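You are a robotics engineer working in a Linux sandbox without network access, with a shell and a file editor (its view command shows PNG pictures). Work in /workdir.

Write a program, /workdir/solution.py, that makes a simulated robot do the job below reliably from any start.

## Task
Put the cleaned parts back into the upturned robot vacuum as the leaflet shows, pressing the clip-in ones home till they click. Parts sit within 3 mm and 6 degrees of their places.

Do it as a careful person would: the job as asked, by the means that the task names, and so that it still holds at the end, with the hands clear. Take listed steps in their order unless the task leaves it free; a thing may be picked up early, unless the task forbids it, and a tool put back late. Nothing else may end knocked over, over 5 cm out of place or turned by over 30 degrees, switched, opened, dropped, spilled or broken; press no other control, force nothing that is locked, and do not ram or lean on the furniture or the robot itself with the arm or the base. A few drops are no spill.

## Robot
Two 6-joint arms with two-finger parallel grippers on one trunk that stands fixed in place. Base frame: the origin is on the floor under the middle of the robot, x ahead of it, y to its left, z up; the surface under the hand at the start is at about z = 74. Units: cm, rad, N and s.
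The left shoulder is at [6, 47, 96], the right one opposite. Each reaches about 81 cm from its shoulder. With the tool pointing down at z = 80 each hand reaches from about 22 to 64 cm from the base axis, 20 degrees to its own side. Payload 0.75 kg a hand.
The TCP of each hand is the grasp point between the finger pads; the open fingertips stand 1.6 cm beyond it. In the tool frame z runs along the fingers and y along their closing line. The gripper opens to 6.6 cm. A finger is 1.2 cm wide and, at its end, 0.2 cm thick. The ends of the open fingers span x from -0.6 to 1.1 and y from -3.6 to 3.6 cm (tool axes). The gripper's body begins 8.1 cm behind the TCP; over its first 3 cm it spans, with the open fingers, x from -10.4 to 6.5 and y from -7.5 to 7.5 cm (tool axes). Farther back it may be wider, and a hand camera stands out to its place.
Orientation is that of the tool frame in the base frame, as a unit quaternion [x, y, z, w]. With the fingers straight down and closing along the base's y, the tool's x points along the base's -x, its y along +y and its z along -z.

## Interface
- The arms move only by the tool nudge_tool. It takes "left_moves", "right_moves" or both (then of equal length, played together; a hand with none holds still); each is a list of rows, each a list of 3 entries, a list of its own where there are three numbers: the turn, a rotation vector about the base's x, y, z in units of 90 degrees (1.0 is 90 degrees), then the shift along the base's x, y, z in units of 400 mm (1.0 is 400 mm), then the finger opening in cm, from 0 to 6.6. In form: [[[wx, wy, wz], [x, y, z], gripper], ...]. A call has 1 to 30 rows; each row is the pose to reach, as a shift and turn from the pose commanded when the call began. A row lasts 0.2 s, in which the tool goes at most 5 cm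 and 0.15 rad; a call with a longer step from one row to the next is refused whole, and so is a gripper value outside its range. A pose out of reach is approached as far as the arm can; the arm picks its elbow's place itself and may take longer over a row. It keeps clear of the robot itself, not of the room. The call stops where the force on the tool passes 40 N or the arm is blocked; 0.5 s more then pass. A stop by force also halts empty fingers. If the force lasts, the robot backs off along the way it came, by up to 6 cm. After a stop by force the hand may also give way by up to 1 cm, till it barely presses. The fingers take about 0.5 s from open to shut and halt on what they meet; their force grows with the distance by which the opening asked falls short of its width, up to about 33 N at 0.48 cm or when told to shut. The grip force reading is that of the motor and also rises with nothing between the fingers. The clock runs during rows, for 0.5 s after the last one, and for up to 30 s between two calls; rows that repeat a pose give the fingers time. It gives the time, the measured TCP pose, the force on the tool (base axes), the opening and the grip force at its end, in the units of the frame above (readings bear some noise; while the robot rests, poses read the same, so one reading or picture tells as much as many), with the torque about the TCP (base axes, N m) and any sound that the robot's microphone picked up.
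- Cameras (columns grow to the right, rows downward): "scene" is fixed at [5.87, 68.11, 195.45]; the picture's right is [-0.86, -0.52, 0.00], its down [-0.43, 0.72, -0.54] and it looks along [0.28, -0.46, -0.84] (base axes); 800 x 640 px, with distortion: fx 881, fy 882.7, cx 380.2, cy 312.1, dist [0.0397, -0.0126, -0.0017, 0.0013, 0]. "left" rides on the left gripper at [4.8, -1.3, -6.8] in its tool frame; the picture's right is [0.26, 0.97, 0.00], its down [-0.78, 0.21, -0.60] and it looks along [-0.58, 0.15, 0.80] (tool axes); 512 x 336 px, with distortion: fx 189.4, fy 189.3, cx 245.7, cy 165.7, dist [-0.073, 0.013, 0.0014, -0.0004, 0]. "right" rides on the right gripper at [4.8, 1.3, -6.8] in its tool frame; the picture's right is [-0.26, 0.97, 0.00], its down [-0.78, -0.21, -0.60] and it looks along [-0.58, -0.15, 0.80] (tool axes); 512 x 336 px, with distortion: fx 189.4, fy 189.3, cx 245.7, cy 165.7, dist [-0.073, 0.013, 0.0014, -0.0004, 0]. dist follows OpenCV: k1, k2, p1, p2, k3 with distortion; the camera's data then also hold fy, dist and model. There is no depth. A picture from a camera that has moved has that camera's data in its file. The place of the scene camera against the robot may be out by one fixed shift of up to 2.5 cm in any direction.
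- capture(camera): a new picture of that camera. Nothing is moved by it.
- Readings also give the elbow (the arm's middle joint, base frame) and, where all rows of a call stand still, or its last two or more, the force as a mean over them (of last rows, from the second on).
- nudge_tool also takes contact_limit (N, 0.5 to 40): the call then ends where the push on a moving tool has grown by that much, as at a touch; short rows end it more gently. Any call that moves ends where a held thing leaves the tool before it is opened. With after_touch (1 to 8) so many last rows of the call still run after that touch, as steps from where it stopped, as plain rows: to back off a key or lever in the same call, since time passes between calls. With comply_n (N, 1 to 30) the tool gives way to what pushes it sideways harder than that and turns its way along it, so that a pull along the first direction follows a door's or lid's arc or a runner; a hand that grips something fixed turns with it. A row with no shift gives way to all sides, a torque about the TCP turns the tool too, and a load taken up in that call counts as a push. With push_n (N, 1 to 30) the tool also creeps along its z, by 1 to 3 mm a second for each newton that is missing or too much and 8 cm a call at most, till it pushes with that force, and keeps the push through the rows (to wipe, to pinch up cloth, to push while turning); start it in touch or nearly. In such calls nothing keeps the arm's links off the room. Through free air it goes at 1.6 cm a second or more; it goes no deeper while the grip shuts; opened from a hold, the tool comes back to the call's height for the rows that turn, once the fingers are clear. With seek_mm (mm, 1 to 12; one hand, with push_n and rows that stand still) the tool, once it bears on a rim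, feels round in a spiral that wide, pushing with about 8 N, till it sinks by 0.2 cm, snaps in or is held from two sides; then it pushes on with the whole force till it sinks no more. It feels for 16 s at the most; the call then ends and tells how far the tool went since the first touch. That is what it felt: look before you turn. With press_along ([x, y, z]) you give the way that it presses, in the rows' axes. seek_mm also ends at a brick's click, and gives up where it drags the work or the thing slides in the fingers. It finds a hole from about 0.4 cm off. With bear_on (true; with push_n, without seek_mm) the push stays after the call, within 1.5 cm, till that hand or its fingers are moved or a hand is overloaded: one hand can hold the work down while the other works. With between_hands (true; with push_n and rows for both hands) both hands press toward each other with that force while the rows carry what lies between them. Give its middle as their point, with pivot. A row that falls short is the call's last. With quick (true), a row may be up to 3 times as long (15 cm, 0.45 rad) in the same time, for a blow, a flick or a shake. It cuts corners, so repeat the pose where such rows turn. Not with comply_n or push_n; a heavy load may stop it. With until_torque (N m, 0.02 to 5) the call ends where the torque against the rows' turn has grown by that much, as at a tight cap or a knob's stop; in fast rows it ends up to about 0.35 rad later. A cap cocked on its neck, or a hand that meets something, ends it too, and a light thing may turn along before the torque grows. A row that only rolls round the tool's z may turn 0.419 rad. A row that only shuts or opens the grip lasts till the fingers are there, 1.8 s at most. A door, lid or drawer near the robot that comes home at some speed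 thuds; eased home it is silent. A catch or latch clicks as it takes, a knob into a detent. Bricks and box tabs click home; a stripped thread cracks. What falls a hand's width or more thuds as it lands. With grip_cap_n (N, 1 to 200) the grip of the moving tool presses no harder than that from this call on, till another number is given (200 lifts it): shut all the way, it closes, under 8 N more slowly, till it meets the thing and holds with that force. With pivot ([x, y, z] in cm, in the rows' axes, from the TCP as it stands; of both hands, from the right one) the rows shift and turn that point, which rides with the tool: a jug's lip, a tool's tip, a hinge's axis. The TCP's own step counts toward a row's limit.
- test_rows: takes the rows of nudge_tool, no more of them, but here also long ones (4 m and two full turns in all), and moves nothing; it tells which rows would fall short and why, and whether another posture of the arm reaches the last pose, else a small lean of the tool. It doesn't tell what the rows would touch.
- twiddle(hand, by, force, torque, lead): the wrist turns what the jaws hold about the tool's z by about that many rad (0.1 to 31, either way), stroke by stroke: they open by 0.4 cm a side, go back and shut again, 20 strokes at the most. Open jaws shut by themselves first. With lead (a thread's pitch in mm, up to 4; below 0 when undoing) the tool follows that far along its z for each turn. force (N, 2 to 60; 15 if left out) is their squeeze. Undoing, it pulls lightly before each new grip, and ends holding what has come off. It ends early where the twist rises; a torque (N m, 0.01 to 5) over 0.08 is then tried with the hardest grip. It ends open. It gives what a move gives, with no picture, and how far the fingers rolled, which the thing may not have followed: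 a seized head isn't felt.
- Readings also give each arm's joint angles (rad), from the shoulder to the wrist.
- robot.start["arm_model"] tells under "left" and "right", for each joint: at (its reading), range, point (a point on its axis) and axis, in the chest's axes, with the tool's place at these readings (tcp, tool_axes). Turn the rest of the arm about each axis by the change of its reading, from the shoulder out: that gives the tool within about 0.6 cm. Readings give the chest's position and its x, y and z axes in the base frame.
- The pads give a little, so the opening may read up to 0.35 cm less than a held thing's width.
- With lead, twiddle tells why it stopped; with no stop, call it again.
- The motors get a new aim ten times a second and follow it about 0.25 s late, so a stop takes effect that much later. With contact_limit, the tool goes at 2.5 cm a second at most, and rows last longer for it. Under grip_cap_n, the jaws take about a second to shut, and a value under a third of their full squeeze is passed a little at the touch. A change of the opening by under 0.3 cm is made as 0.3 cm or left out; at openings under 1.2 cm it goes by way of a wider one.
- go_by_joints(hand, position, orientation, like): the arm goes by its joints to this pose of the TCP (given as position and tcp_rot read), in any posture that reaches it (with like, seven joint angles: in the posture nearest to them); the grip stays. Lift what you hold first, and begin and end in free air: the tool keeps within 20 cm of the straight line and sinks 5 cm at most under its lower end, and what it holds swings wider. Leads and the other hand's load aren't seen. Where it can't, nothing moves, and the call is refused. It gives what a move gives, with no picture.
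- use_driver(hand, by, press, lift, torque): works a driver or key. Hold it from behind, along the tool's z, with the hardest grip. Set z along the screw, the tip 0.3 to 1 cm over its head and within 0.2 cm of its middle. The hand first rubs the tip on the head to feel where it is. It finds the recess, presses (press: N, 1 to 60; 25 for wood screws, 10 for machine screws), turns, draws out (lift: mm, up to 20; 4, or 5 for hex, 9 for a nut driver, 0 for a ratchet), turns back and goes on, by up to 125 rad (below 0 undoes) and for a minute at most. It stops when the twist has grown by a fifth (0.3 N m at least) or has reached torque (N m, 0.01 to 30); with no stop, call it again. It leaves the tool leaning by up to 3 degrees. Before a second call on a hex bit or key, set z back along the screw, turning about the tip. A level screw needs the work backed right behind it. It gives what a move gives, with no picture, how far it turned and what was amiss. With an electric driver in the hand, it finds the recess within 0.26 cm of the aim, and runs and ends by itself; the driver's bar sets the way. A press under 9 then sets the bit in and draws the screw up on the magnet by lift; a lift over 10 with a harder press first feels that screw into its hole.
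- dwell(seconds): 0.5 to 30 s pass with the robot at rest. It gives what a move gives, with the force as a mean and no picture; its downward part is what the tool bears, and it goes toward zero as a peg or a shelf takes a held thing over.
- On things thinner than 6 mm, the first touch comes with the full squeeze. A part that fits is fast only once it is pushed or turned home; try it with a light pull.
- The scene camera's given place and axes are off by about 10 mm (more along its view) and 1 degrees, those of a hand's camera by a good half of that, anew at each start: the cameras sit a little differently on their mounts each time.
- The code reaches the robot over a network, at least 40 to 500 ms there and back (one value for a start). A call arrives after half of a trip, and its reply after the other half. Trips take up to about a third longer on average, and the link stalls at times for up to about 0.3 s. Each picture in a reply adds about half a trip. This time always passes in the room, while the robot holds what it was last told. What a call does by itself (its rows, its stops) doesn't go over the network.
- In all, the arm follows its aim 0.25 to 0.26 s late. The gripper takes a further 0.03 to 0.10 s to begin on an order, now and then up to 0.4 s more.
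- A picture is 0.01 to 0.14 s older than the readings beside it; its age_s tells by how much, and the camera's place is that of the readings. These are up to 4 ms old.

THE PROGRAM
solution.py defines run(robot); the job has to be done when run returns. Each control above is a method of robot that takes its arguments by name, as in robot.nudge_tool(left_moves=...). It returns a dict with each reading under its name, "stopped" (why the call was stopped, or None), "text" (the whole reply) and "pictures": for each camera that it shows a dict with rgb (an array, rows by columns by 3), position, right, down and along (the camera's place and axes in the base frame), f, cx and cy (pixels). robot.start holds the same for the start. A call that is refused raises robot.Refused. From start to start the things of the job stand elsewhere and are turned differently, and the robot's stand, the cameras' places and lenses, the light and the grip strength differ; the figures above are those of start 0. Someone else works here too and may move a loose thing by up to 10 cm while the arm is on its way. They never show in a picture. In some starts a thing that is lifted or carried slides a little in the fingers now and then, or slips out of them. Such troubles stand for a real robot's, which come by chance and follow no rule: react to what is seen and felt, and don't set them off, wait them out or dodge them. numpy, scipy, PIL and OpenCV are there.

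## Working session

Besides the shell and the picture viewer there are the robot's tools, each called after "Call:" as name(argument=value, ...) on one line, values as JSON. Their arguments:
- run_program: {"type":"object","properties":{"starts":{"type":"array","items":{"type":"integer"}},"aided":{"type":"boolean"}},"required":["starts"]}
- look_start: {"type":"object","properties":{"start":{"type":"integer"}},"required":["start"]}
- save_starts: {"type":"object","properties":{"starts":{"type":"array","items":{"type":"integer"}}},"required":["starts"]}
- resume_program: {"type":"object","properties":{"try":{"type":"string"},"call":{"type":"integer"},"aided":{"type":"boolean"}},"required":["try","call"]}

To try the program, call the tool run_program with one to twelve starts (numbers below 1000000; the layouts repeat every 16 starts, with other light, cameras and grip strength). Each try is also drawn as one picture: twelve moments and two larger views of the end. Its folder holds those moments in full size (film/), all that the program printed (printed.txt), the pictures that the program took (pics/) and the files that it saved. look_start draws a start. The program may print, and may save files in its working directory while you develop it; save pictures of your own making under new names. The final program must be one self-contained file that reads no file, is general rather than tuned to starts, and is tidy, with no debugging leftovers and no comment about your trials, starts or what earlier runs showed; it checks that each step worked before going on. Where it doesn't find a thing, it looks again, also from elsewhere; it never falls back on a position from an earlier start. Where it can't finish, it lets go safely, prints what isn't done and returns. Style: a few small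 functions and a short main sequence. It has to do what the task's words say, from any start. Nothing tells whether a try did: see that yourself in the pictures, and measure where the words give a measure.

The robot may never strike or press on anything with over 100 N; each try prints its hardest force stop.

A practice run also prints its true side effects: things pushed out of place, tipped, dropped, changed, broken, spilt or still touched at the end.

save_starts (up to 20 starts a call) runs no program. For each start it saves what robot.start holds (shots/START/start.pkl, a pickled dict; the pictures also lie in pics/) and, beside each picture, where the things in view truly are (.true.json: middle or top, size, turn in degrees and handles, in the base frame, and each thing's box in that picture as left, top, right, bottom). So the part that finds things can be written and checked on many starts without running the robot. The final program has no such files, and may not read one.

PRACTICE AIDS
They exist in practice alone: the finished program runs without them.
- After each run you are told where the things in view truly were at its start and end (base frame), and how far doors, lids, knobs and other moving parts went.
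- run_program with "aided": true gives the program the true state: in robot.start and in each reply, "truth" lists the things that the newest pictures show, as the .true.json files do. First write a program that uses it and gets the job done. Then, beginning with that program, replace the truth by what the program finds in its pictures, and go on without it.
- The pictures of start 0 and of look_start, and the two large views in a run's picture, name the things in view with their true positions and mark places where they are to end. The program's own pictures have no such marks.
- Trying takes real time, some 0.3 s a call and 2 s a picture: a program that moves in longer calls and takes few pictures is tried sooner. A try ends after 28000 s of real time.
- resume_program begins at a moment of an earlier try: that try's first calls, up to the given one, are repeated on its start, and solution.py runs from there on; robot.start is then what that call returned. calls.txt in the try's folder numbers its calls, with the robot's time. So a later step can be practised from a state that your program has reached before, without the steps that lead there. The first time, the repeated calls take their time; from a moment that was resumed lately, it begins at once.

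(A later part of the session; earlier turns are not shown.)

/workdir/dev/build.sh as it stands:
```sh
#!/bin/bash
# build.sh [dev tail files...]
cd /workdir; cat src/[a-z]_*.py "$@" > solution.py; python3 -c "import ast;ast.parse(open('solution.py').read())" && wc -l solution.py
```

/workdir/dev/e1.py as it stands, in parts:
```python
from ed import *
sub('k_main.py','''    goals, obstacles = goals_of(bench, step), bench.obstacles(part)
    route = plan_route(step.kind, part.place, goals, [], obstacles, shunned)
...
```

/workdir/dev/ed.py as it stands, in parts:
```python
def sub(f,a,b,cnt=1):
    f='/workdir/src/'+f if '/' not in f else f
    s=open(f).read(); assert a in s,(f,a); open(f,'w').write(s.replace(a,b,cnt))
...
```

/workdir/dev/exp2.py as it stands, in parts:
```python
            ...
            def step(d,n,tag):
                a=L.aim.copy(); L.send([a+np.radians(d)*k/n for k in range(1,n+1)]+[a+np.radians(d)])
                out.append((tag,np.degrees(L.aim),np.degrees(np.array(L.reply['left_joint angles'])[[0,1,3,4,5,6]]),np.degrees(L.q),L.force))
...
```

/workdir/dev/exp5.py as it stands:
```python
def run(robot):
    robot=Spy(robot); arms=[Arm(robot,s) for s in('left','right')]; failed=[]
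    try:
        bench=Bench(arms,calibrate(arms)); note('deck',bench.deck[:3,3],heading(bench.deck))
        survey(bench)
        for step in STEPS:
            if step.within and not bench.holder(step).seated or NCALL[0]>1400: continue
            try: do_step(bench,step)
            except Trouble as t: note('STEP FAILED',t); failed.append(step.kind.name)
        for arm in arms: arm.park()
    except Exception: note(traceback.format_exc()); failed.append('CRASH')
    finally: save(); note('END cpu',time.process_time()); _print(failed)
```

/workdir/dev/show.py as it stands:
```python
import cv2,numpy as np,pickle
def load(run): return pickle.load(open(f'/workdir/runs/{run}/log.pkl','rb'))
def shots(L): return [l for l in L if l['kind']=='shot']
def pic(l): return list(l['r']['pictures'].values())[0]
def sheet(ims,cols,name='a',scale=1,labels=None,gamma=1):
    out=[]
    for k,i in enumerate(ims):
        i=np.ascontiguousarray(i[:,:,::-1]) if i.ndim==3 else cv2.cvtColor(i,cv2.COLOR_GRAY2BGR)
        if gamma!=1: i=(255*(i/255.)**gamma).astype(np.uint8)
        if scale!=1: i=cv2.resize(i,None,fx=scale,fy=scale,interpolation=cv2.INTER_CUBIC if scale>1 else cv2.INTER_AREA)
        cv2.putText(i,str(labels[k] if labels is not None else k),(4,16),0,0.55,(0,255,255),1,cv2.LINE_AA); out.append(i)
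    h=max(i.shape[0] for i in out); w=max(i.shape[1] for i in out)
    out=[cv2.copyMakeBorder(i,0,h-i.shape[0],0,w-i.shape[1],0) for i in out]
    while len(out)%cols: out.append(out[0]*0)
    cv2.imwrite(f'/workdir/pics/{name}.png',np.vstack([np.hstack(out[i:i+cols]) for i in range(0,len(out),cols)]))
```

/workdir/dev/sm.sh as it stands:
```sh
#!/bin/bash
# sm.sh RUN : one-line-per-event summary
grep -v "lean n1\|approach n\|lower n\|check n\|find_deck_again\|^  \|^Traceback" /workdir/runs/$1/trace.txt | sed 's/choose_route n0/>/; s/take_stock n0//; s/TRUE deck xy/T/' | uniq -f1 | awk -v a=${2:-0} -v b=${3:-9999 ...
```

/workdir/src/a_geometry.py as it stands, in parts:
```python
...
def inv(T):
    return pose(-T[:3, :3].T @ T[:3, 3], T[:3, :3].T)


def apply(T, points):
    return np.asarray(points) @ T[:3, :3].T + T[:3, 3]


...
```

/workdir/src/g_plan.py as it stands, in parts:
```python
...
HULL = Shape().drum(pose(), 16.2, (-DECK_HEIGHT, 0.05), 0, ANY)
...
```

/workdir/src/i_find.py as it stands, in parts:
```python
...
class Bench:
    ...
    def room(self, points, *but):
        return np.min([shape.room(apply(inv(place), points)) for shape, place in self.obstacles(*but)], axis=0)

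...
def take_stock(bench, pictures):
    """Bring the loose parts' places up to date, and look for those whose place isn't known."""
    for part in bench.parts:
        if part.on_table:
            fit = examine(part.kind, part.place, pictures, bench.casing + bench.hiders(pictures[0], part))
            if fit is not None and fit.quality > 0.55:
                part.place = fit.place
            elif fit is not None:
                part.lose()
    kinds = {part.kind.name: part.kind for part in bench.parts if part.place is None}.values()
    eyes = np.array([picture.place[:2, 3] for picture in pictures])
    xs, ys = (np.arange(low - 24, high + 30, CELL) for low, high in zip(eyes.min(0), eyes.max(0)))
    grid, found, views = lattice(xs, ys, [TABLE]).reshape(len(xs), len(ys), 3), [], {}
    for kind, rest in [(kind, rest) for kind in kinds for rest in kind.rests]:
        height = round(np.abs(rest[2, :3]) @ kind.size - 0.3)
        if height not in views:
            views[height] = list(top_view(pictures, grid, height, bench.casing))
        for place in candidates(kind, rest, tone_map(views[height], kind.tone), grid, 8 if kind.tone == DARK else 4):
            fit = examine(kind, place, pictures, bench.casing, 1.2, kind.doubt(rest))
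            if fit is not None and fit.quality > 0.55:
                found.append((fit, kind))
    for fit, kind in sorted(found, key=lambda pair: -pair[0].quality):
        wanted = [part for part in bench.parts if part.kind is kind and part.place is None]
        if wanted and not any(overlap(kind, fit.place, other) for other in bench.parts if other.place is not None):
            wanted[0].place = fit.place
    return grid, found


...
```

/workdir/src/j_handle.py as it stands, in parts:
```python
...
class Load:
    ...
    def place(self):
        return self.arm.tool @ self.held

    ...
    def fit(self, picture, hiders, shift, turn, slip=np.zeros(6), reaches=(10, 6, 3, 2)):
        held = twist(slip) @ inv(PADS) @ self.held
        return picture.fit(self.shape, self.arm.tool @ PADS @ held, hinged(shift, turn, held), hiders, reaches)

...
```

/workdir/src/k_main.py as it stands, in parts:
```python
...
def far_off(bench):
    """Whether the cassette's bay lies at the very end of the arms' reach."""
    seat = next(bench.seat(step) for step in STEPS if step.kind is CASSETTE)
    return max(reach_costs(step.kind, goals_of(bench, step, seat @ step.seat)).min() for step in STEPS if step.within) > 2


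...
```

```bash
cd /workdir/dev; cat det2.py; cat ed.py; cat lib.py; ls ../runs | tail -30; ls ../shots | head -60
```

```text
from lib import *
def kindof(t): return KN.get(t['name']) or ('roller' if 'roller' in t['name'] else None)
for run in sys.argv[1:]:
    L=load(run); f=f'/workdir/runs/{run}/'; txt=open(f+('trace.txt' if os.path.exists(f+'trace.txt') else 'printed.txt')).read().split('\n')
    ln=next(l for l in txt if '] deck [' in l); n0=int(ln[1:ln.index(']')]); v=ln.split('deck [')[1].replace(']',' ').split(); deck=pose([float(x) for x in v[:3]])@spin(Z,float(v[3]))
    n1=int(next(l for l in txt if 'choose_route' in l).split(']')[0][1:])-3
    P=[logpic(l) for l in L if l['call']=='capture' and 'place' in l and n0<l['n']<=n1]; del L
    b=Bench([FakeArm('left'),FakeArm('right')],deck); _,found=take_stock(b,P)
    T={}
    for p in P:
        for t in p.truth: T[(t['name'],*t['centre'])]=t
    good={};bad=[]
    for fit,k in found:
        c=apply(fit.place,k.size*Z/2); m=[t for t in T.values() if (kindof(t) is k or kindof(t)=='roller' and 'roller' in k.name and k is not GUARD) and np.linalg.norm(np.array(t['centre'])-c)<1.6]
        used=any(p.place is fit.place for p in b.parts)
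        if m and used: good.setdefault(k.name[:7],[]).append(round(fit.quality,2))
        elif not m: bad.append('%s%s %.2f %s'%('USED '*used,k.name[:9],fit.quality,c[:2].round()))
    print(run,'low',{k:float(min(v)) for k,v in good.items() if min(v)<0.9},'missing',[p.kind.name for p in b.parts if p.place is None],'\n   false',bad,flush=True)
def sub(f,a,b,cnt=1):
    f='/workdir/src/'+f if '/' not in f else f
    s=open(f).read(); assert a in s,(f,a); open(f,'w').write(s.replace(a,b,cnt))
def between(f,a,b,new):
    f='/workdir/src/'+f if '/' not in f else f
    s=open(f).read(); i=s.index(a); j=s.index(b,i) if b else len(s); open(f,'w').write(s[:i]+new+s[j:])
"""dev: load the source modules into one namespace, plus log helpers"""
import glob,pickle,sys,os,time
for _f in sorted(glob.glob('/workdir/src/[a-z]_*.py')): exec(compile(open(_f).read(),_f,'exec'))
from show import *
from scipy.spatial.transform import Rotation
np.set_printoptions(precision=3,suppress=True,linewidth=200)
def reading_(r,side): return pose(r[side+'_position'],Rotation.from_quat(r[side+'_tcp_rot']).as_matrix())
def drawfit(p,shape,place,img=None,s=1,others=(),gamma=0.65):
    if img is None: img=cv2.resize((255*np.clip(p.rgb*0.75,0,1)**gamma).astype(np.uint8),None,fx=s,fy=s,interpolation=cv2.INTER_CUBIC)
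    T,o=p.seen_from_camera(place,others); f=p.probe(shape,T,o,2)
    if f is None: return img
    w=nearest_edges(f,np.zeros(len(f['px'])),1.0)[1]
    for x,w,sh in zip(f['px'],w,f['share']):
        q=((x+0.5)*s-0.5).round().astype(int); cv2.circle(img,(int(q[0]),int(q[1])),0 if s<2.5 else 1,(0,255,0) if w>0.25*sh else (255,0,0),-1)
    return img
def cropfit(p,shape,place,size=250,others=(),half=None):
    T=inv(p.place)@place; px=p.project(apply(T,shape.rows[:,:3])); px=px[p.inside(px,-30)]
    if len(px)==0: return np.zeros((size,size,3),np.uint8)
    c=(px.min(0)+px.max(0))/2; h=half or np.ptp(px,axis=0).max()*0.6+5; s=size/(2*h)
    M=np.array([[s,0,size/2-s*c[0]],[0,s,size/2-s*c[1]]]); img=cv2.warpAffine((255*np.clip(p.rgb*0.75,0,1)**0.65).astype(np.uint8),M,(size,size),flags=cv2.INTER_CUBIC)
    T,o=p.seen_from_camera(place,others); f=p.probe(shape,T,o,2)
    if f is None: return img
    w=nearest_edges(f,np.zeros(len(f['px'])),1.0)[1]
    for x,w,sh in zip(f['px'],w,f['share']):
        q=(M@np.r_[x,1]).round().astype(int); cv2.circle(img,(int(q[0]),int(q[1])),1,(0,255,0) if w>0.25*sh else (255,0,0),-1)
    return img
KN={'battery pack':BATTERY,'battery cover':COVER,'roller guard':GUARD,'dust cassette':CASSETTE,'foam filter':FOAM,'pleated filter':PLEATED,'cassette lid':LID,'side brush':BRUSH,'swivel caster':CASTER,'drive wheel unit':WHEEL}
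def logpic(l):
    d=dict(l['r']['pic']); d['rgb']=cv2.imdecode(np.frombuffer(d['png'],np.uint8),1)
    p=Picture(d,l['white'],l['place']); p.blocks=[(finger_lumps(l['w']),l['tool'],0.1)]; p.n=l['n']; p.raw=d['rgb']; p.tool=l['tool']; p.truth=l['r'].get('truth',[]); return p
def logpics(run,a=0,b=10**9): return [logpic(l) for l in load(run) if l['call']=='capture' and 'place' in l and a<=l['n']<=b]
class FakeArm:
    def __init__(s,side): s.side=side
KINDS={k.name:k for k in globals().copy().values() if isinstance(k,Kind)}
def overlay(run,ns,cols=2,s=1.5,name='a',L=None,draw=True):
    L=L or load(run); ims=[]; lab=[]
    for l in L:
        if l['n'] in ns and l['call']=='capture' and 'place' in l:
            p=logpic(l); img=drawfit(p,Shape().ring(pose(),.01,0,0,MARK,ANY),pose((0,0,-999)),s=s); fits=l.get('fits',[]) if draw else []
            for nm,T in fits:
                oth=[(KINDS[n].shape,U,0.1) for n,U in fits if n!='deck'] if nm=='deck' else []
                img=drawfit(p,DECK if nm=='deck' else KINDS[nm].shape,T,img,s=s,others=oth)
            ims.append(img); lab.append(l['n'])
    sheet(ims,cols,name,labels=lab)
def moves(run,a,b,L=None):
    L=L or load(run); prev=None
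    for l in L:
        if not a-1<=l['n']<=b or l['call']!='nudge_tool' or 'tool' not in l: continue
        s=l['side']; r=l['r']; tip=apply(l['tool'],TIP*Z); mv=np.array(l['args'][s+'_moves'][-1][1])*40; c=np.delete(r[s+'_joint angles'],2)
        if prev is not None: print(l['n'],len(l['args'][s+'_moves']),'cmd',mv.round(2),'mv',(tip-prev[0]).round(2),'tip',tip.round(2),'dq',np.degrees(c-prev[1]).round(1),'F',r[s+'_ft_force'])
        prev=tip,c
002_start1
003_start0
004_start8
005_start1
005_start6
006_start0
007_start1
008_start1
009_start1
010_start1
010_start3
011_start1
012_start1
012_start3
013_start1
013_start3
014_start0
014_start1
014_start3
014_start8
0
1
10
11
12
13
14
15
2
3
4
5
6
7
8
9
```

```bash
cd /workdir/dev; python3 - <<'E'
from ed import *
sub('i_find.py','''            if fit is not None and fit.quality > 0.55:
                found.append((fit, kind))''','''            if fit is not None and fit.quality > 0.65 and HULL.room(apply(inv(bench.deck), fit.place[:3, 3] + Z)) > 0.3:
                found.append((fit, kind))''')
sub('k_main.py','if step.within) > 2','if step.within) > 1.7')
E
time python3 det2.py 014_start1 014_start3 014_start0 014_start8; cat feas.py
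```

```text
014_start1 low {'swivel ': 0.86} missing [] 
   false ['dust cass 0.73 [ 68. -30.]']
014_start3 low {'pleated': 0.89} missing [] 
   false ['battery c 0.67 [ 24. -48.]', 'dust cass 0.74 [ 63. -47.]', 'foam filt 0.68 [41. 37.]', 'foam filt 0.67 [39. 39.]', 'wheel uni 0.68 [28. 23.]']
014_start0 low {'pleated': 0.85, 'swivel ': 0.87} missing [] 
   false ['battery c 0.66 [ 69. -43.]', 'dust cass 0.68 [ 77. -30.]', 'foam filt 0.73 [50. 41.]', 'foam filt 0.75 [50. 38.]']
014_start8 low {} missing [] 
   false ['foam filt 0.70 [38. 45.]', 'foam filt 0.70 [38. 42.]', 'cassette  0.77 [ 53. -35.]', 'wheel uni 0.67 [27. 41.]', 'wheel uni 0.68 [43. 19.]']
from layouts import *
def world(s,rng=None):
    T=truth(s); v=T[0]; deck=pose(v['centre'][:2]+[81.])@spin(Z,v['yaw']); b=Bench([FakeArm('left'),FakeArm('right')],deck); n=0
    for a in b.arms.values(): a.parked=False
    for t in T:
        if t['name'] not in('leaflet','robot vacuum'):
            k=KN.get(t['name'])
            if k is None: k=(GREEN_ROLLER,RED_ROLLER)[n]; n+=1
            next(p for p in b.parts if p.kind is k and p.place is None).place=pose(t['centre'][:2]+[74.])@spin(Z,t['yaw'])@(ON_SIDE if t['tilt']>45 else pose())
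    xy=np.array([p.place[:2,3] for p in b.parts]); lo,hi=xy.min(0)-(6,8),xy.max(0)+8
    g=lattice(np.arange(lo[0],hi[0],3.9),np.arange(lo[1],hi[1],3.9),[74])
    room=np.minimum(np.minimum((g[:,:2]-lo).min(1),(hi-g[:,:2]).min(1)),np.linalg.norm(g[:,:2]-deck[:2,3],axis=1)-18)
    b.bare=np.c_[g,room][(room>3)]
    return b
def tilt(T): return int(round(np.degrees(np.arccos(-T[2,2]))*(1 if T[2,0]>0 else -1)))
def short(k): return k.name.split()[0][:4]+k.name.split()[1][:1]
def route_for(b,step,part):
    goals=[raised(b.seat(step)@spin(Z,t),step.release) for t in step.kind.turns]; obs=b.obstacles(part)
    r=plan_route(step.kind,part.place,goals,resting_spots(b,part),obs)
    return r,goals
if __name__=='__main__':
  for s in map(int,sys.argv[1:]) if sys.argv[1:] else range(16):
    b=world(s); out=[]; t0=time.time()
    for step in STEPS:
        part=next(p for p in b.parts if p.kind is step.kind and not p.seated); k=step.kind
        if k is CASSETTE: out.append('(%.1f)'%max(reach_costs(st.kind, goals_of(b, st, b.seat(step) @ st.seat)).min() for st in STEPS if st.within))
        if k is CASSETTE and far_off(b):
            d=pose(3.2*unit((SHOULDER['right']-b.deck[:3,3])*[1,1,0]))@turned(b.deck,-8); out.append('PULL')
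            for p in b.parts:
                if p.seated: p.place=d@inv(b.deck)@p.place
            b.deck=d
        r,goals=route_for(b,step,part)
        for _ in range(2):
            if not r:
                try: by=choose_drag(b,step,part); touch_pose(b,part.top,part)
                except Trouble as t: out.append(str(t)[:12]); break
                part.place=pose(by)@part.place; out.append('drag%s'%by[:2].round().astype(int)); r,goals=route_for(b,step,part)
        if not r: out.append('%s:FAIL(%s)'%(short(k),'pick' if not np.isfinite(reach_costs(k,[part.place])).any() else 'goal' if not np.isfinite(reach_costs(k,goals)).any() else 'hit'))
        else:
            txt=[];cur=part.place
            for side,g,to in r: txt.append('%s%d/%d'%(side[0].upper(),tilt(cur@g.tool),tilt(to@g.tool))); cur=to
            gc=strain(r[-1][0],r[-1][2]@r[-1][1].tool)
            if len(r)>1 or gc>2.5: out.append(short(k)+':'+'>'.join(txt)+('[%.0f]'%gc if gc>2.5 else '')+'ROUGH'*r[-1][1].rough)
        part.place,part.seated=b.seat(step),True
        try: sd,T=touch_pose(b,part.top,part)
        except Trouble: out.append(short(k)+':NOTOUCH')
    print(s,b.deck[:2,3].round(0),' '.join(out),'%.0fs'%(time.time()-t0),flush=True)
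real	0m40.260s
user	0m47.152s
sys	0m0.777s
```

```bash
cd /workdir; dev/build.sh dev/hooks.py dev/trace.py dev/exp5.py
```

```text
1741 solution.py
```

Call:
run_program(starts=[0,1,2,4,5,6,8,9,12,15], aided=true)

```text
start 0: the program ran to its end; ended at 2558 s after 1265 calls; force stops 0; side effects: none; picture: runs/015_start0/film.png
truly, at the start (base frame, cm): robot vacuum middle [42.3, -1.5, 77.9], turned -87.0 degrees; battery pack middle [31.6, 22.7, 75.0], turned -61.0 degrees; brush roller middle [31.4, -32.2, 75.4], turned -92.0 degrees; brush roller middle [37.0, -26.5, 75.4], turned -90.0 degrees; foam filter middle [67.3, -42.0, 74.6], turned 9.0 degrees; pleated filter middle [31.6, -52.1, 74.7], turned -48.0 degrees; battery cover middle [49.2, 39.7, 74.5], turned -89.0 degrees; drive wheel unit middle [52.5, 19.6, 76.7], turned -85.0 degrees; drive wheel unit middle [41.8, 22.1, 75.6], turned 86.0 degrees; swivel caster middle [39.1, 34.2, 75.7], turned 125.0 degrees; side brush middle [57.6, 28.0, 74.8], turned 88.0 degrees; side brush middle [55.7, 40.5, 74.8], turned -92.0 degrees; roller guard middle [49.2, -28.8, 75.2], turned -79.0 degrees; dust cassette middle [72.2, -25.0, 76.0], turned 137.0 degrees; cassette lid middle [45.6, -49.5, 74.5], turned 121.0 degrees; leaflet middle [74.1, 28.9, 87.3], turned -93.0 degrees
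truly, at the end (base frame, cm): robot vacuum middle [42.4, -2.4, 77.9], turned -90.0 degrees; brush roller middle [41.1, -2.4, 80.2], turned 90.0 degrees; brush roller middle [44.5, -2.5, 80.2], turned -90.0 degrees; battery cover middle [35.4, -2.4, 80.9], turned 90.0 degrees; drive wheel unit middle [42.9, 8.9, 80.8], turned 90.0 degrees; drive wheel unit middle [42.8, -13.7, 80.8], turned 90.0 degrees; swivel caster middle [30.0, -2.4, 81.3], turned 89.0 degrees; side brush middle [32.7, -11.4, 81.9], turned 93.0 degrees; side brush middle [32.8, 6.6, 81.9], turned 89.0 degrees; roller guard middle [42.9, -2.4, 81.5], turned 90.0 degrees; dust cassette middle [51.7, -2.4, 79.4], turned -90.0 degrees; cassette lid middle [51.7, -2.4, 81.3], turned 90.0 degrees
[]

start 1: the simulator could not run this start; take another

start 2: the program ran to its end; ended at 2118 s after 1277 calls; force stops 0; side effects: none; picture: runs/015_start2/film.png
truly, at the start (base frame, cm): robot vacuum middle [45.1, 3.0, 77.9], turned -90.0 degrees; battery pack middle [31.4, 45.4, 75.0], turned 106.0 degrees; brush roller middle [33.7, -30.8, 75.4], turned 111.0 degrees; brush roller middle [26.7, -4.6, 75.4], turned -90.0 degrees; foam filter middle [31.6, -44.2, 74.6], turned -115.0 degrees; pleated filter middle [35.8, -18.8, 74.7], turned -26.0 degrees; battery cover middle [46.1, 48.0, 74.5], turned 136.0 degrees; drive wheel unit middle [38.1, 22.9, 75.6], turned -94.0 degrees; drive wheel unit middle [38.1, 33.8, 75.6], turned 28.0 degrees; swivel caster middle [29.2, 26.2, 75.7], turned -122.0 degrees; side brush middle [58.2, 37.6, 74.8], turned 87.0 degrees; side brush middle [56.3, 26.7, 74.8], turned -149.0 degrees; roller guard middle [45.0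, -22.7, 75.2], turned -91.0 degrees; dust cassette middle [63.1, -20.5, 76.0], turned 26.0 degrees; cassette lid middle [60.9, -37.3, 74.5], turned 143.0 degrees
truly, at the end (base frame, cm): robot vacuum middle [43.4, 0.1, 77.9], turned -98.0 degrees; brush roller middle [42.2, 0.4, 80.2], turned -98.0 degrees; brush roller middle [45.4, -0.1, 80.2], turned -98.0 degrees; battery cover middle [36.5, 1.1, 80.9], turned -98.0 degrees; drive wheel unit middle [45.5, 11.2, 80.7], turned 82.0 degrees; drive wheel unit middle [42.2, -11.2, 80.8], turned 82.0 degrees; swivel caster middle [31.1, 1.9, 81.3], turned -98.0 degrees; side brush middle [35.2, 10.4, 81.9], turned -98.0 degrees; side brush middle [32.6, -7.4, 81.9], turned 82.0 degrees; roller guard middle [43.9, 0.1, 81.5], turned -98.0 degrees; dust cassette middle [52.6, -1.2, 79.4], turned -98.0 degrees; cassette lid middle [52.6, -1.2, 81.3], turned -98.0 degrees
[]

start 4: the program ran to its end; ended at 3173 s after 1482 calls; force stops 0; side effects: rv bin is still touched; picture: runs/015_start4/film.png
truly, at the start (base frame, cm): robot vacuum middle [51.6, -6.6, 77.9], turned -91.0 degrees; battery pack middle [43.9, 37.4, 75.0], turned 65.0 degrees; brush roller middle [31.8, -25.3, 75.4], turned 85.0 degrees; brush roller middle [43.9, -51.4, 75.4], turned -175.0 degrees; foam filter middle [33.7, -41.1, 74.6], turned 162.0 degrees; pleated filter middle [36.5, -58.2, 74.7], turned -156.0 degrees; battery cover middle [62.6, 29.0, 74.5], turned -150.0 degrees; drive wheel unit middle [51.4, 18.5, 75.6], turned -163.0 degrees; drive wheel unit middle [38.4, 22.1, 75.6], turned 79.0 degrees; swivel caster middle [35.4, 38.9, 75.7], turned 8.0 degrees; side brush middle [60.8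, 18.4, 74.8], turned -49.0 degrees; side brush middle [51.6, 37.4, 74.8], turned 86.0 degrees; roller guard middle [44.6, -34.7, 75.2], turned -101.0 degrees; dust cassette middle [76.5, -26.5, 76.0], turned -19.0 degrees; cassette lid middle [64.1, -50.5, 74.5], turned -32.0 degrees
truly, at the end (base frame, cm): robot vacuum middle [49.5, -9.6, 77.9], turned -101.0 degrees; brush roller middle [48.4, -9.3, 80.2], turned -101.0 degrees; brush roller middle [51.6, -10.0, 80.2], turned 79.0 degrees; foam filter middle [33.7, -41.1, 74.6], turned 162.0 degrees; pleated filter middle [36.5, -58.2, 74.7], turned -156.0 degrees; battery cover middle [42.6, -8.2, 80.9], turned 78.0 degrees; drive wheel unit middle [46.4, 0.9, 83.7], turned 160.0 degrees; drive wheel unit middle [38.4, 22.1, 75.6], turned 79.0 degrees; swivel caster middle [37.3, -7.1, 81.4], turned 134.0 degrees; side brush middle [60.8, 18.4, 74.8], turned -49.0 degrees; roller guard middle [50.0, -9.7, 81.5], turned 79.0 degrees; dust cassette middle [33.9, -46.5, 97.6], turned 0.0 degrees; cassette lid middle [64.1, -50.5, 74.5], turned -32.0 degrees
['dust cassette', 'swivel caster', 'wheel unit', 'wheel unit']

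start 5: the program ran to its end; ended at 2062 s after 1218 calls; force stops 0; side effects: none; picture: runs/015_start5/film.png
truly, at the start (base frame, cm): robot vacuum middle [47.3, -1.1, 77.9], turned -85.0 degrees; battery pack middle [46.4, 26.2, 75.0], turned -170.0 degrees; brush roller middle [35.1, -30.5, 75.4], turned -88.0 degrees; brush roller middle [41.4, -30.4, 75.4], turned -97.0 degrees; foam filter middle [34.0, -49.7, 74.6], turned 77.0 degrees; pleated filter middle [41.9, -46.5, 74.7], turned 122.0 degrees; battery cover middle [35.8, 31.9, 74.5], turned 6.0 degrees; drive wheel unit middle [56.2, 36.0, 75.6], turned 5.0 degrees; drive wheel unit middle [30.9, 44.0, 75.6], turned 146.0 degrees; swivel caster middle [52.6, 20.2, 75.7], turned -162.0 degrees; side brush middle [59.4, 24.3, 74.8], turned 93.0 degrees; side brush middle [54.9, 46.0, 74.8], turned -175.0 degrees; roller guard middle [51.7, -30.7, 75.2], turned -93.0 degrees; dust cassette middle [67.3, -26.3, 76.0], turned -56.0 degrees; cassette lid middle [63.3, -43.6, 74.5], turned 83.0 degrees
truly, at the end (base frame, cm): robot vacuum middle [45.7, -3.9, 77.9], turned -94.0 degrees; brush roller middle [44.5, -4.0, 80.2], turned 86.0 degrees; brush roller middle [47.9, -4.0, 80.2], turned -94.0 degrees; battery cover middle [38.7, -3.5, 80.9], turned 86.0 degrees; drive wheel unit middle [47.0, 7.4, 80.8], turned -94.0 degrees; drive wheel unit middle [45.5, -15.3, 80.8], turned 86.0 degrees; swivel caster middle [33.4, -3.1, 81.3], turned 89.0 degrees; side brush middle [36.7, 5.7, 81.9], turned -94.0 degrees; side brush middle [35.6, -12.3, 81.9], turned 89.0 degrees; roller guard middle [46.2, -4.0, 81.5], turned -94.0 degrees; dust cassette middle [55.0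, -4.6, 79.4], turned -94.0 degrees; cassette lid middle [55.0, -4.6, 81.3], turned 86.0 degrees
[]

start 6: the simulator could not run this start; take another

start 8: the simulator could not run this start; take another

start 9: the program ran to its end; ended at 2145 s after 1350 calls; force stops 0; side effects: none; picture: runs/015_start9/film.png
truly, at the start (base frame, cm): robot vacuum middle [50.4, -7.6, 77.9], turned -90.0 degrees; battery pack middle [53.5, 24.0, 75.0], turned 128.0 degrees; brush roller middle [31.4, -26.4, 75.4], turned -91.0 degrees; brush roller middle [38.5, -32.1, 75.4], turned -97.0 degrees; foam filter middle [36.7, -44.8, 74.6], turned -177.0 degrees; pleated filter middle [38.7, -59.9, 74.7], turned -75.0 degrees; battery cover middle [46.1, 35.9, 74.5], turned 118.0 degrees; drive wheel unit middle [62.3, 40.2, 75.6], turned 83.0 degrees; drive wheel unit middle [37.5, 28.8, 75.6], turned 177.0 degrees; swivel caster middle [38.8, 21.2, 75.7], turned 10.0 degrees; side brush middle [58.8, 14.8, 74.8], turned 172.0 degrees; side brush middle [60.5, 28.3, 74.8], turned 94.0 degrees; roller guard middle [68.5, -32.3, 75.2], turned -163.0 degrees; dust cassette middle [49.8, -54.4, 76.0], turned 13.0 degrees; cassette lid middle [62.0, -44.4, 74.5], turned 16.0 degrees
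truly, at the end (base frame, cm): robot vacuum middle [48.1, -10.3, 77.9], turned -100.0 degrees; brush roller middle [46.9, -10.2, 80.2], turned 80.0 degrees; brush roller middle [50.2, -10.7, 80.2], turned -100.0 degrees; battery cover middle [41.2, -9.2, 80.9], turned -100.0 degrees; drive wheel unit middle [50.5, 0.8, 80.8], turned -99.0 degrees; drive wheel unit middle [46.8, -21.5, 80.7], turned 81.0 degrees; side brush middle [37.2, -17.6, 81.9], turned 80.0 degrees; side brush middle [40.2, 0.2, 81.9], turned 81.0 degrees; roller guard middle [48.6, -10.4, 81.5], turned -100.0 degrees; dust cassette middle [57.3, -11.8, 79.4], turned -100.0 degrees; cassette lid middle [57.3, -11.8, 81.3], turned 80.0 degrees
[]

start 12: the program ran to its end; ended at 2438 s after 1449 calls; force stops 0; side effects: rv wheel1 on the floor; picture: runs/015_start12/film.png
truly, at the start (base frame, cm): robot vacuum middle [48.5, -10.4, 77.9], turned -90.0 degrees; battery pack middle [35.8, 9.8, 75.0], turned 11.0 degrees; brush roller middle [32.7, -40.5, 75.4], turned -87.0 degrees; brush roller middle [39.3, -43.3, 75.4], turned -91.0 degrees; foam filter middle [45.5, -56.7, 74.6], turned -83.0 degrees; pleated filter middle [42.3, -66.7, 74.7], turned 74.0 degrees; battery cover middle [36.1, 23.2, 74.5], turned -163.0 degrees; drive wheel unit middle [47.2, 35.1, 75.6], turned 112.0 degrees; drive wheel unit middle [51.3, 11.3, 75.6], turned -48.0 degrees; swivel caster middle [54.3, 24.9, 75.7], turned 4.0 degrees; side brush middle [62.9, 15.0, 74.8], turned -170.0 degrees; side brush middle [61.3, 22.9, 74.8], turned 125.0 degrees; roller guard middle [49.2, -40.1, 75.2], turned -72.0 degrees; dust cassette middle [60.3, -35.6, 76.0], turned -85.0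 degrees; cassette lid middle [71.9, -58.5, 74.5], turned 62.0 degrees
truly, at the end (base frame, cm): robot vacuum middle [48.5, -10.4, 77.9], turned -90.0 degrees; brush roller middle [47.4, -10.4, 80.2], turned 90.0 degrees; brush roller middle [50.6, -10.4, 80.2], turned 90.0 degrees; battery cover middle [41.5, -10.4, 80.9], turned -90.0 degrees; drive wheel unit middle [47.2, 35.1, 75.6], turned 112.0 degrees; drive wheel unit middle [9.4, -69.8, 1.6], turned 53.0 degrees; swivel caster middle [36.1, -10.4, 81.3], turned 89.0 degrees; side brush middle [62.9, 15.0, 74.8], turned -170.0 degrees; side brush middle [61.3, 22.9, 74.8], turned 125.0 degrees; roller guard middle [49.0, -10.4, 81.5], turned -90.0 degrees; dust cassette middle [57.8, -10.4, 79.4], turned -90.0 degrees; cassette lid middle [57.8, -10.4, 81.3], turned 90.0 degrees
['foam filter', 'wheel unit', 'wheel unit']

start 15: the program ran to its end; ended at 2601 s after 1441 calls; force stops 0; side effects: none; picture: runs/015_start15/film.png
truly, at the start (base frame, cm): robot vacuum middle [49.6, 2.6, 77.9], turned -91.0 degrees; battery pack middle [37.1, 28.4, 75.0], turned 106.0 degrees; brush roller middle [32.8, -23.8, 75.4], turned -96.0 degrees; brush roller middle [41.0, -24.4, 75.4], turned -107.0 degrees; foam filter middle [38.3, -42.6, 74.6], turned -13.0 degrees; pleated filter middle [53.3, -45.6, 74.7], turned 78.0 degrees; battery cover middle [38.5, 40.2, 74.5], turned 94.0 degrees; drive wheel unit middle [52.8, 24.1, 75.6], turned -112.0 degrees; drive wheel unit middle [48.3, 41.5, 75.6], turned 87.0 degrees; swivel caster middle [49.3, 48.3, 75.7], turned -158.0 degrees; side brush middle [58.6, 33.9, 74.8], turned -21.0 degrees; side brush middle [59.1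, 52.4, 74.8], turned 62.0 degrees; roller guard middle [56.0, -24.0, 75.2], turned -97.0 degrees; dust cassette middle [68.7, -39.0, 76.0], turned 172.0 degrees; cassette lid middle [71.3, -24.6, 74.5], turned 75.0 degrees
truly, at the end (base frame, cm): robot vacuum middle [47.3, -0.7, 77.9], turned -100.0 degrees; brush roller middle [46.2, -0.5, 80.2], turned 80.0 degrees; brush roller middle [49.5, -1.1, 80.2], turned -100.0 degrees; battery cover middle [40.4, 0.5, 80.9], turned -100.0 degrees; drive wheel unit middle [49.8, 10.3, 80.7], turned 80.0 degrees; drive wheel unit middle [45.8, -12.0, 80.8], turned 80.0 degrees; swivel caster middle [35.1, 1.5, 81.3], turned 81.0 degrees; side brush middle [36.3, -7.9, 81.9], turned -99.0 degrees; side brush middle [59.1, 52.4, 74.8], turned 62.0 degrees; roller guard middle [47.8, -0.8, 81.5], turned -100.0 degrees; dust cassette middle [56.5, -2.4, 79.4], turned -100.0 degrees; cassette lid middle [56.5, -2.4, 81.3], turned 80.0 degrees
[]
```

```bash
cd /workdir; ls runs | grep 015; ls runs/015_start1 runs/015_start6 2>/dev/null; dev/sm.sh 015_start0
```

```text
015_start0
015_start1
015_start12
015_start15
015_start2
015_start4
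015_start5
015_start6
015_start8
015_start9
runs/015_start1:
pics
printed.txt
solution.py
trace.txt

runs/015_start6:
pics
printed.txt
solution.py
trace.txt
[52] deck [42.91 -1.78 81.07] -87.76415571905082
[96] > battery pack left w3.8 tilt 9/10 turn 0 from [32. 22.] to [36. -2.]
[143] press n14 HOME clicked False
[146] > battery cover left w5.0 tilt -5/-5 turn 0 from [50. 39.] to [36. -2.]
[199] HEARD snap F [ 1.1 -5.  19.1]
[201] press n16 HOME clicked True
[205] > green roller right w2.6 tilt -4/-5 turn 180 from [ 37. -27.] to [45. -2.]
[267] press n14 HOME clicked False
[270] > red roller right w2.6 tilt -5/-5 turn 0 from [ 32. -32.] to [42. -2.]
[322] press n13 HOME clicked False
[325] > roller guard right w0.8 tilt -5/-5 turn 0 from [ 50. -29.] to [44. -2.]
[391] HEARD snap F [-2.  -1.7 22. ]
[393] press n19 HOME clicked True
[396] > dust cassette right w0.2 tilt 39/40 turn None from [ 73. -26.] to [ 33. -32.]
[414] !! the fingers met something above the dust cassette
[418] > dust cassette right w0.2 tilt -39/-40 turn None from [ 72. -26.] to [ 53. -40.]
[456] > dust cassette right w0.2 tilt 35/35 turn 0 from [ 53. -40.] to [52. -1.]
[519] HEARD snap F [ 2.8  1.3 22. ]
[521] press n23 HOME clicked True
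[524] > foam filter right w4.6 tilt -25/-25 turn 180 from [ 68. -43.] to [53. -4.]
[615] press n30 HOME clicked False
[618] > pleated filter right w5.2 tilt 26/25 turn 0 from [ 32. -52.] to [53. -4.]
[718] press n18 HOME clicked False
[721] > cassette lid right w5.6 tilt -20/-20 turn 180 from [ 46. -50.] to [52. -3.]
[822] HEARD snap F [ 4.2  2.  18.3]
[824] press n18 HOME clicked True
[828] > swivel caster left w3.1 tilt 0/-1 turn 0 from [40. 34.] to [31. -2.]
[884] HEARD snap F [-0.5  3.  18.3]
[886] press n17 HOME clicked True
[889] > wheel unit left w5.0 tilt -35/55 turn None from [42. 19.] to [37. 6.]
[933] > wheel unit right w1.9 tilt 15/15 turn 0 from [37. 6.] to [ 43. -14.]
[994] HEARD snap F [ 2.3  3.4 17.4]
[996] press n19 HOME clicked True
[1000] > wheel unit left w1.9 tilt -1/0 turn 0 from [53. 19.] to [44. 8.]
[1140] HEARD snap F [-3.5  4.3  7.4]
[1141] press n20 HOME clicked True
[1143] > side brush left w2.2 tilt -25/-25 turn 180 from [58. 28.] to [ 33. -12.]
[1204] HEARD snap F [-2.7 -2.6 25.8]
[1206] press n22 HOME clicked True
[1210] > side brush left w2.2 tilt -1/0 turn 0 from [57. 40.] to [33. 6.]
[1261] HEARD snap F [-2.7  1.4 22.4]
[1263] press n19 HOME clicked True
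[1265] END cpu 108.020280076
```

```bash
cd /workdir; for s in 1 6 8; do echo == $s; ls -la runs/015_start$s | head; cat runs/015_start$s/printed.txt | head -5; tail -4 runs/015_start$s/trace.txt | cut -c1-160; ls runs/015_start$s/pics | wc -l; done; dev/sm.sh 015_start4 380
```

```text
== 1
total 108
drwxr-xr-x  4 agent agent  4096 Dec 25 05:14 .
drwxr-xr-x 32 agent agent  4096 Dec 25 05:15 ..
drwxr-xr-x  2 agent agent  4096 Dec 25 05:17 .link
drwxr-xr-x  2 agent agent  4096 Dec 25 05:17 pics
-rw-r--r--  1 agent agent     0 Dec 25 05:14 printed.txt
-rw-r--r--  1 agent agent 88779 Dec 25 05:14 solution.py
-rw-r--r--  1 agent agent    49 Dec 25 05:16 trace.txt
[52] deck [46.25 -8.3  81.09] -89.19389421283363
88
== 6
total 108
drwxr-xr-x  4 agent agent  4096 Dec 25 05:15 .
drwxr-xr-x 32 agent agent  4096 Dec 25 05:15 ..
drwxr-xr-x  2 agent agent  4096 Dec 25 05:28 .link
drwxr-xr-x  2 agent agent  4096 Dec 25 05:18 pics
-rw-r--r--  1 agent agent     0 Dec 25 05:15 printed.txt
-rw-r--r--  1 agent agent 88779 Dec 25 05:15 solution.py
-rw-r--r--  1 agent agent    49 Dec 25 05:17 trace.txt
[52] deck [39.25  3.28 81.05] -83.64247627894446
86
== 8
total 108
drwxr-xr-x  4 agent agent  4096 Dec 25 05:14 .
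drwxr-xr-x 32 agent agent  4096 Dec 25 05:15 ..
drwxr-xr-x  2 agent agent  4096 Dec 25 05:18 .link
drwxr-xr-x  2 agent agent  4096 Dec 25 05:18 pics
-rw-r--r--  1 agent agent     0 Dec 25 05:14 printed.txt
-rw-r--r--  1 agent agent 88779 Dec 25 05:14 solution.py
-rw-r--r--  1 agent agent    48 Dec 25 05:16 trace.txt
[51] deck [38.07 -6.49 81.05] -87.7472247827643
90
[393] HEARD snap F [-2.9 -2.6 21.5]
[395] press n21 HOME clicked True
[424] pull_vacuum n29 3.6 cm 10 deg
[426] > NONE dust cassette at [ 76.99 -26.36 73.8 ]
[448] drag n22 dust cassette by [-12.22 -4.45 0. ] T [16.8 24.2] foot -7.0 yaw 53 tilt 82 vac [49.5, -9.6] -101.0
[451]  missing ['dust cassette']
[500]  missing ['dust cassette', 'foam filter', 'pleated filter']
[500] !! the dust cassette was not found
[502]  missing ['dust cassette', 'foam filter']
[508]  missing ['dust cassette', 'foam filter', 'pleated filter']
[516]  missing ['dust cassette', 'pleated filter']
[559]  missing ['dust cassette', 'foam filter', 'pleated filter']
[559] !! the dust cassette was not found
[561]  missing ['dust cassette', 'foam filter']
[567]  missing ['dust cassette', 'foam filter', 'pleated filter']
[575]  missing ['dust cassette', 'pleated filter']
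[618]  missing ['dust cassette', 'foam filter', 'pleated filter']
[618] !! the dust cassette was not found
[620]  missing ['dust cassette', 'foam filter']
[626]  missing ['dust cassette', 'foam filter', 'pleated filter']
[634]  missing ['dust cassette', 'pleated filter']
[677]  missing ['dust cassette', 'foam filter', 'pleated filter', 'cassette lid']
[677] !! the dust cassette was not found
[677] STEP FAILED the dust cassette could not be brought to its place
[680]  missing ['dust cassette', 'foam filter', 'pleated filter', 'cassette lid']
[683]  missing ['dust cassette', 'foam filter', 'cassette lid']
[689]  missing ['dust cassette', 'foam filter', 'pleated filter']
[697]  missing ['dust cassette', 'pleated filter']
[697] > swivel caster left w3.1 tilt -20/-20 turn 0 from [36. 39.] to [38. -7.]
[701] > swivel caster left w3.1 tilt -19/-20 turn 180 from [36. 39.] to [38. -7.]
[766] press n25 NOT HOME clicked False
[771] lies_in_bay n5 True [-0.04 -0.08 -0.09] [2.7 -2.0 1.2] T [ -0.1 -12.5] foot -1.3 yaw -169 tilt 0 vac [49.5, -9.6] -101.0
[786] press n15 NOT HOME clicked False
[791] lies_in_bay n5 False [0.1 0.52 0.77] [23.7 -7.1 -0.3] T [ 0. -12.2] foot -1.4 yaw -126 tilt 17 vac [49.5, -9.6] -101.0
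[791] !! the swivel caster lies askew
[791] > swivel caster right w3.1 tilt 6/25 turn 180 from [37. -7.] to [38. -7.]
[796] find_again n0 NOT FOUND
[799]  missing ['dust cassette', 'pleated filter', 'swivel caster', 'side brush']
[808]  missing ['dust cassette', 'pleated filter', 'swivel caster']
[850]  missing ['dust cassette', 'foam filter', 'pleated filter', 'swivel caster']
[850] !! the swivel caster was not found
[852]  missing ['dust cassette', 'foam filter', 'swivel caster']
[858]  missing ['dust cassette', 'foam filter', 'pleated filter', 'swivel caster']
[866]  missing ['dust cassette', 'pleated filter', 'swivel caster']
[909]  missing ['dust cassette', 'foam filter', 'pleated filter', 'swivel caster']
[909] !! the swivel caster was not found
[911]  missing ['foam filter', 'swivel caster']
[917]  missing ['dust cassette', 'foam filter', 'pleated filter', 'swivel caster']
[925]  missing ['dust cassette', 'pleated filter', 'swivel caster']
[968]  missing ['dust cassette', 'foam filter', 'pleated filter', 'swivel caster']
[968] !! the swivel caster was not found
[968] STEP FAILED the swivel caster could not be brought to its place
[971]  missing ['dust cassette', 'foam filter', 'pleated filter', 'swivel caster']
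[974]  missing ['foam filter', 'swivel caster']
[982]  missing ['foam filter', 'pleated filter', 'swivel caster']
[990]  missing ['pleated filter', 'swivel caster']
[990] > wheel unit left w5.0 tilt -36/55 turn None from [54. 19.] to [45. -0.]
[1039] > wheel unit right w1.9 tilt 15/15 turn 0 from [45. -0.] to [ 48. -21.]
[1044] find_again n0 NOT FOUND
[1047]  missing ['pleated filter', 'swivel caster', 'wheel unit', 'side brush']
[1057]  missing ['pleated filter', 'swivel caster', 'wheel unit']
[1099]  missing ['foam filter', 'pleated filter', 'swivel caster', 'wheel unit']
[1099] !! the wheel unit was not found
[1101]  missing ['foam filter', 'swivel caster', 'wheel unit']
[1107]  missing ['foam filter', 'pleated filter', 'swivel caster', 'wheel unit']
[1115]  missing ['pleated filter', 'swivel caster', 'wheel unit']
[1158]  missing ['foam filter', 'swivel caster', 'wheel unit']
[1158] !! the wheel unit was not found
[1160]  missing ['foam filter', 'swivel caster', 'wheel unit']
[1166]  missing ['foam filter', 'pleated filter', 'swivel caster', 'wheel unit']
[1174]  missing ['pleated filter', 'swivel caster', 'wheel unit']
[1217]  missing ['foam filter', 'pleated filter', 'swivel caster', 'wheel unit']
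[1217] !! the wheel unit was not found
[1219]  missing ['foam filter', 'swivel caster', 'wheel unit']
[1268]  missing ['foam filter', 'pleated filter', 'swivel caster', 'wheel unit']
[1268] !! the wheel unit was not found
[1268] STEP FAILED the wheel unit could not be brought to its place
[1270]  missing ['foam filter', 'pleated filter', 'wheel unit']
[1276]  missing ['pleated filter', 'wheel unit']
[1319]  missing ['foam filter', 'pleated filter', 'swivel caster', 'wheel unit']
[1319] !! the wheel unit was not found
[1321]  missing ['foam filter', 'swivel caster', 'wheel unit']
[1378]  missing ['foam filter', 'pleated filter', 'swivel caster', 'wheel unit']
[1378] !! the wheel unit was not found
[1380]  missing ['foam filter', 'pleated filter', 'swivel caster', 'wheel unit']
[1386]  missing ['pleated filter', 'swivel caster', 'wheel unit']
[1430]  missing ['foam filter', 'pleated filter', 'swivel caster', 'wheel unit']
[1430] !! the wheel unit was not found
[1432]  missing ['foam filter', 'wheel unit']
[1481]  missing ['foam filter', 'pleated filter', 'swivel caster', 'wheel unit']
[1481] !! the wheel unit was not found
[1481] STEP FAILED the wheel unit could not be brought to its place
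[1482] END cpu 198.944143733
```

```bash
cd /workdir; dev/sm.sh 015_start12 380;  for s in 0 2 4 5 9 12 15; do ls runs/015_start$s/pics/*.png | wc -l; ls -la --time-style=full-iso runs/015_start$s/log.pkl | cut -c24-; done
```

```text
[381] press n19 HOME clicked True
[384] > dust cassette right w0.2 tilt -19/-20 turn 0 from [ 60. -36.] to [ 58. -10.]
[446] HEARD snap F [-0.4 -0.1 21.9]
[448] press n24 HOME clicked True
[451] > NONE foam filter at [ 45.8 -56.79 73.46]
[465] drag n14 foam filter by [3.06 2.57 0. ] T [44.7 -1.2] foot -7.0 yaw 8 tilt 0 vac [48.5, -10.4] -90.0
[467] > foam filter right w5.2 tilt 20/20 turn 0 from [ 48. -55.] to [ 58. -13.]
[486] STOP stopped in row 8 (right hand): the held thing left the tool; the commanded pose is now the measured one []
[508] !! the foam filter is not in the fingers
[512]  missing ['foam filter']
[561] !! the foam filter was not found
[604]  missing ['foam filter']
[604] !! the foam filter was not found
[647]  missing ['foam filter']
[647] !! the foam filter was not found
[647] STEP FAILED the foam filter could not be brought to its place
[650]  missing ['foam filter']
[650] > pleated filter right w5.2 tilt 20/20 turn 0 from [ 42. -67.] to [ 58. -13.]
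[694] press n13 HOME clicked False
[697]  missing ['foam filter']
[697] > NONE cassette lid at [ 72.07 -58.45 74.05]
[719] drag n22 cassette lid by [-9.4 3.42 0. ] T [45.2 14.4] foot -7.0 yaw 152 tilt 0 vac [48.5, -10.4] -90.0
[722]  missing ['foam filter']
[722] > cassette lid right w5.6 tilt -25/-25 turn 180 from [ 63. -55.] to [ 58. -11.]
[909] HEARD snap F [ 1.6  0.8 16.1]
[911] press n19 HOME clicked True
[915]  missing ['foam filter']
[915] > swivel caster left w3.1 tilt -24/-25 turn 180 from [55. 25.] to [ 36. -10.]
[918] find_again n0 NOT FOUND
[920]  missing ['foam filter', 'swivel caster']
[926]  missing ['foam filter']
[926] > swivel caster left w3.1 tilt 25/26 turn 0 from [45. 26.] to [ 36. -10.]
[1007] HEARD snap F [ 0.6 -0.5 16.2]
[1009] press n19 HOME clicked True
[1014]  missing ['foam filter']
[1014] > wheel unit left w5.3 tilt 0/0 turn None from [50. 13.] to [37. 9.]
[1053]  missing ['foam filter']
[1053] > wheel unit right w5.0 tilt -35/55 turn None from [37. 9.] to [ 31. -74.]
[1092] HEARD thud F [-0.8  2.7  1.9]
[1096]  missing ['foam filter', 'wheel unit']
[1147] !! the wheel unit was not found
[1190]  missing ['foam filter', 'wheel unit']
[1190] !! the wheel unit was not found
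[1233]  missing ['foam filter', 'wheel unit']
[1233] !! the wheel unit was not found
[1276]  missing ['foam filter', 'wheel unit']
[1276] !! the wheel unit was not found
[1276] STEP FAILED the wheel unit could not be brought to its place
[1319]  missing ['foam filter', 'wheel unit']
[1319] !! the wheel unit was not found
[1362]  missing ['foam filter', 'wheel unit']
[1362] !! the wheel unit was not found
[1405]  missing ['foam filter', 'wheel unit']
[1405] !! the wheel unit was not found
[1448]  missing ['foam filter', 'wheel unit']
[1448] !! the wheel unit was not found
[1448] STEP FAILED the wheel unit could not be brought to its place
[1449] END cpu 137.952219284
141
t 41550770 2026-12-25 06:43:22.138460383 +0000 runs/015_start0/log.pkl
150
t 45365533 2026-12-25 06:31:10.790433653 +0000 runs/015_start2/log.pkl
503
t 111860004 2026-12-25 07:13:13.178525844 +0000 runs/015_start4/log.pkl
140
t 35102967 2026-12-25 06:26:30.926423424 +0000 runs/015_start5/log.pkl
158
t 41447408 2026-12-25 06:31:05.302433452 +0000 runs/015_start9/log.pkl
351
t 73089474 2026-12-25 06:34:44.402441460 +0000 runs/015_start12/log.pkl
155
t 36923210 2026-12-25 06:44:43.726463365 +0000 runs/015_start15/log.pkl
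```

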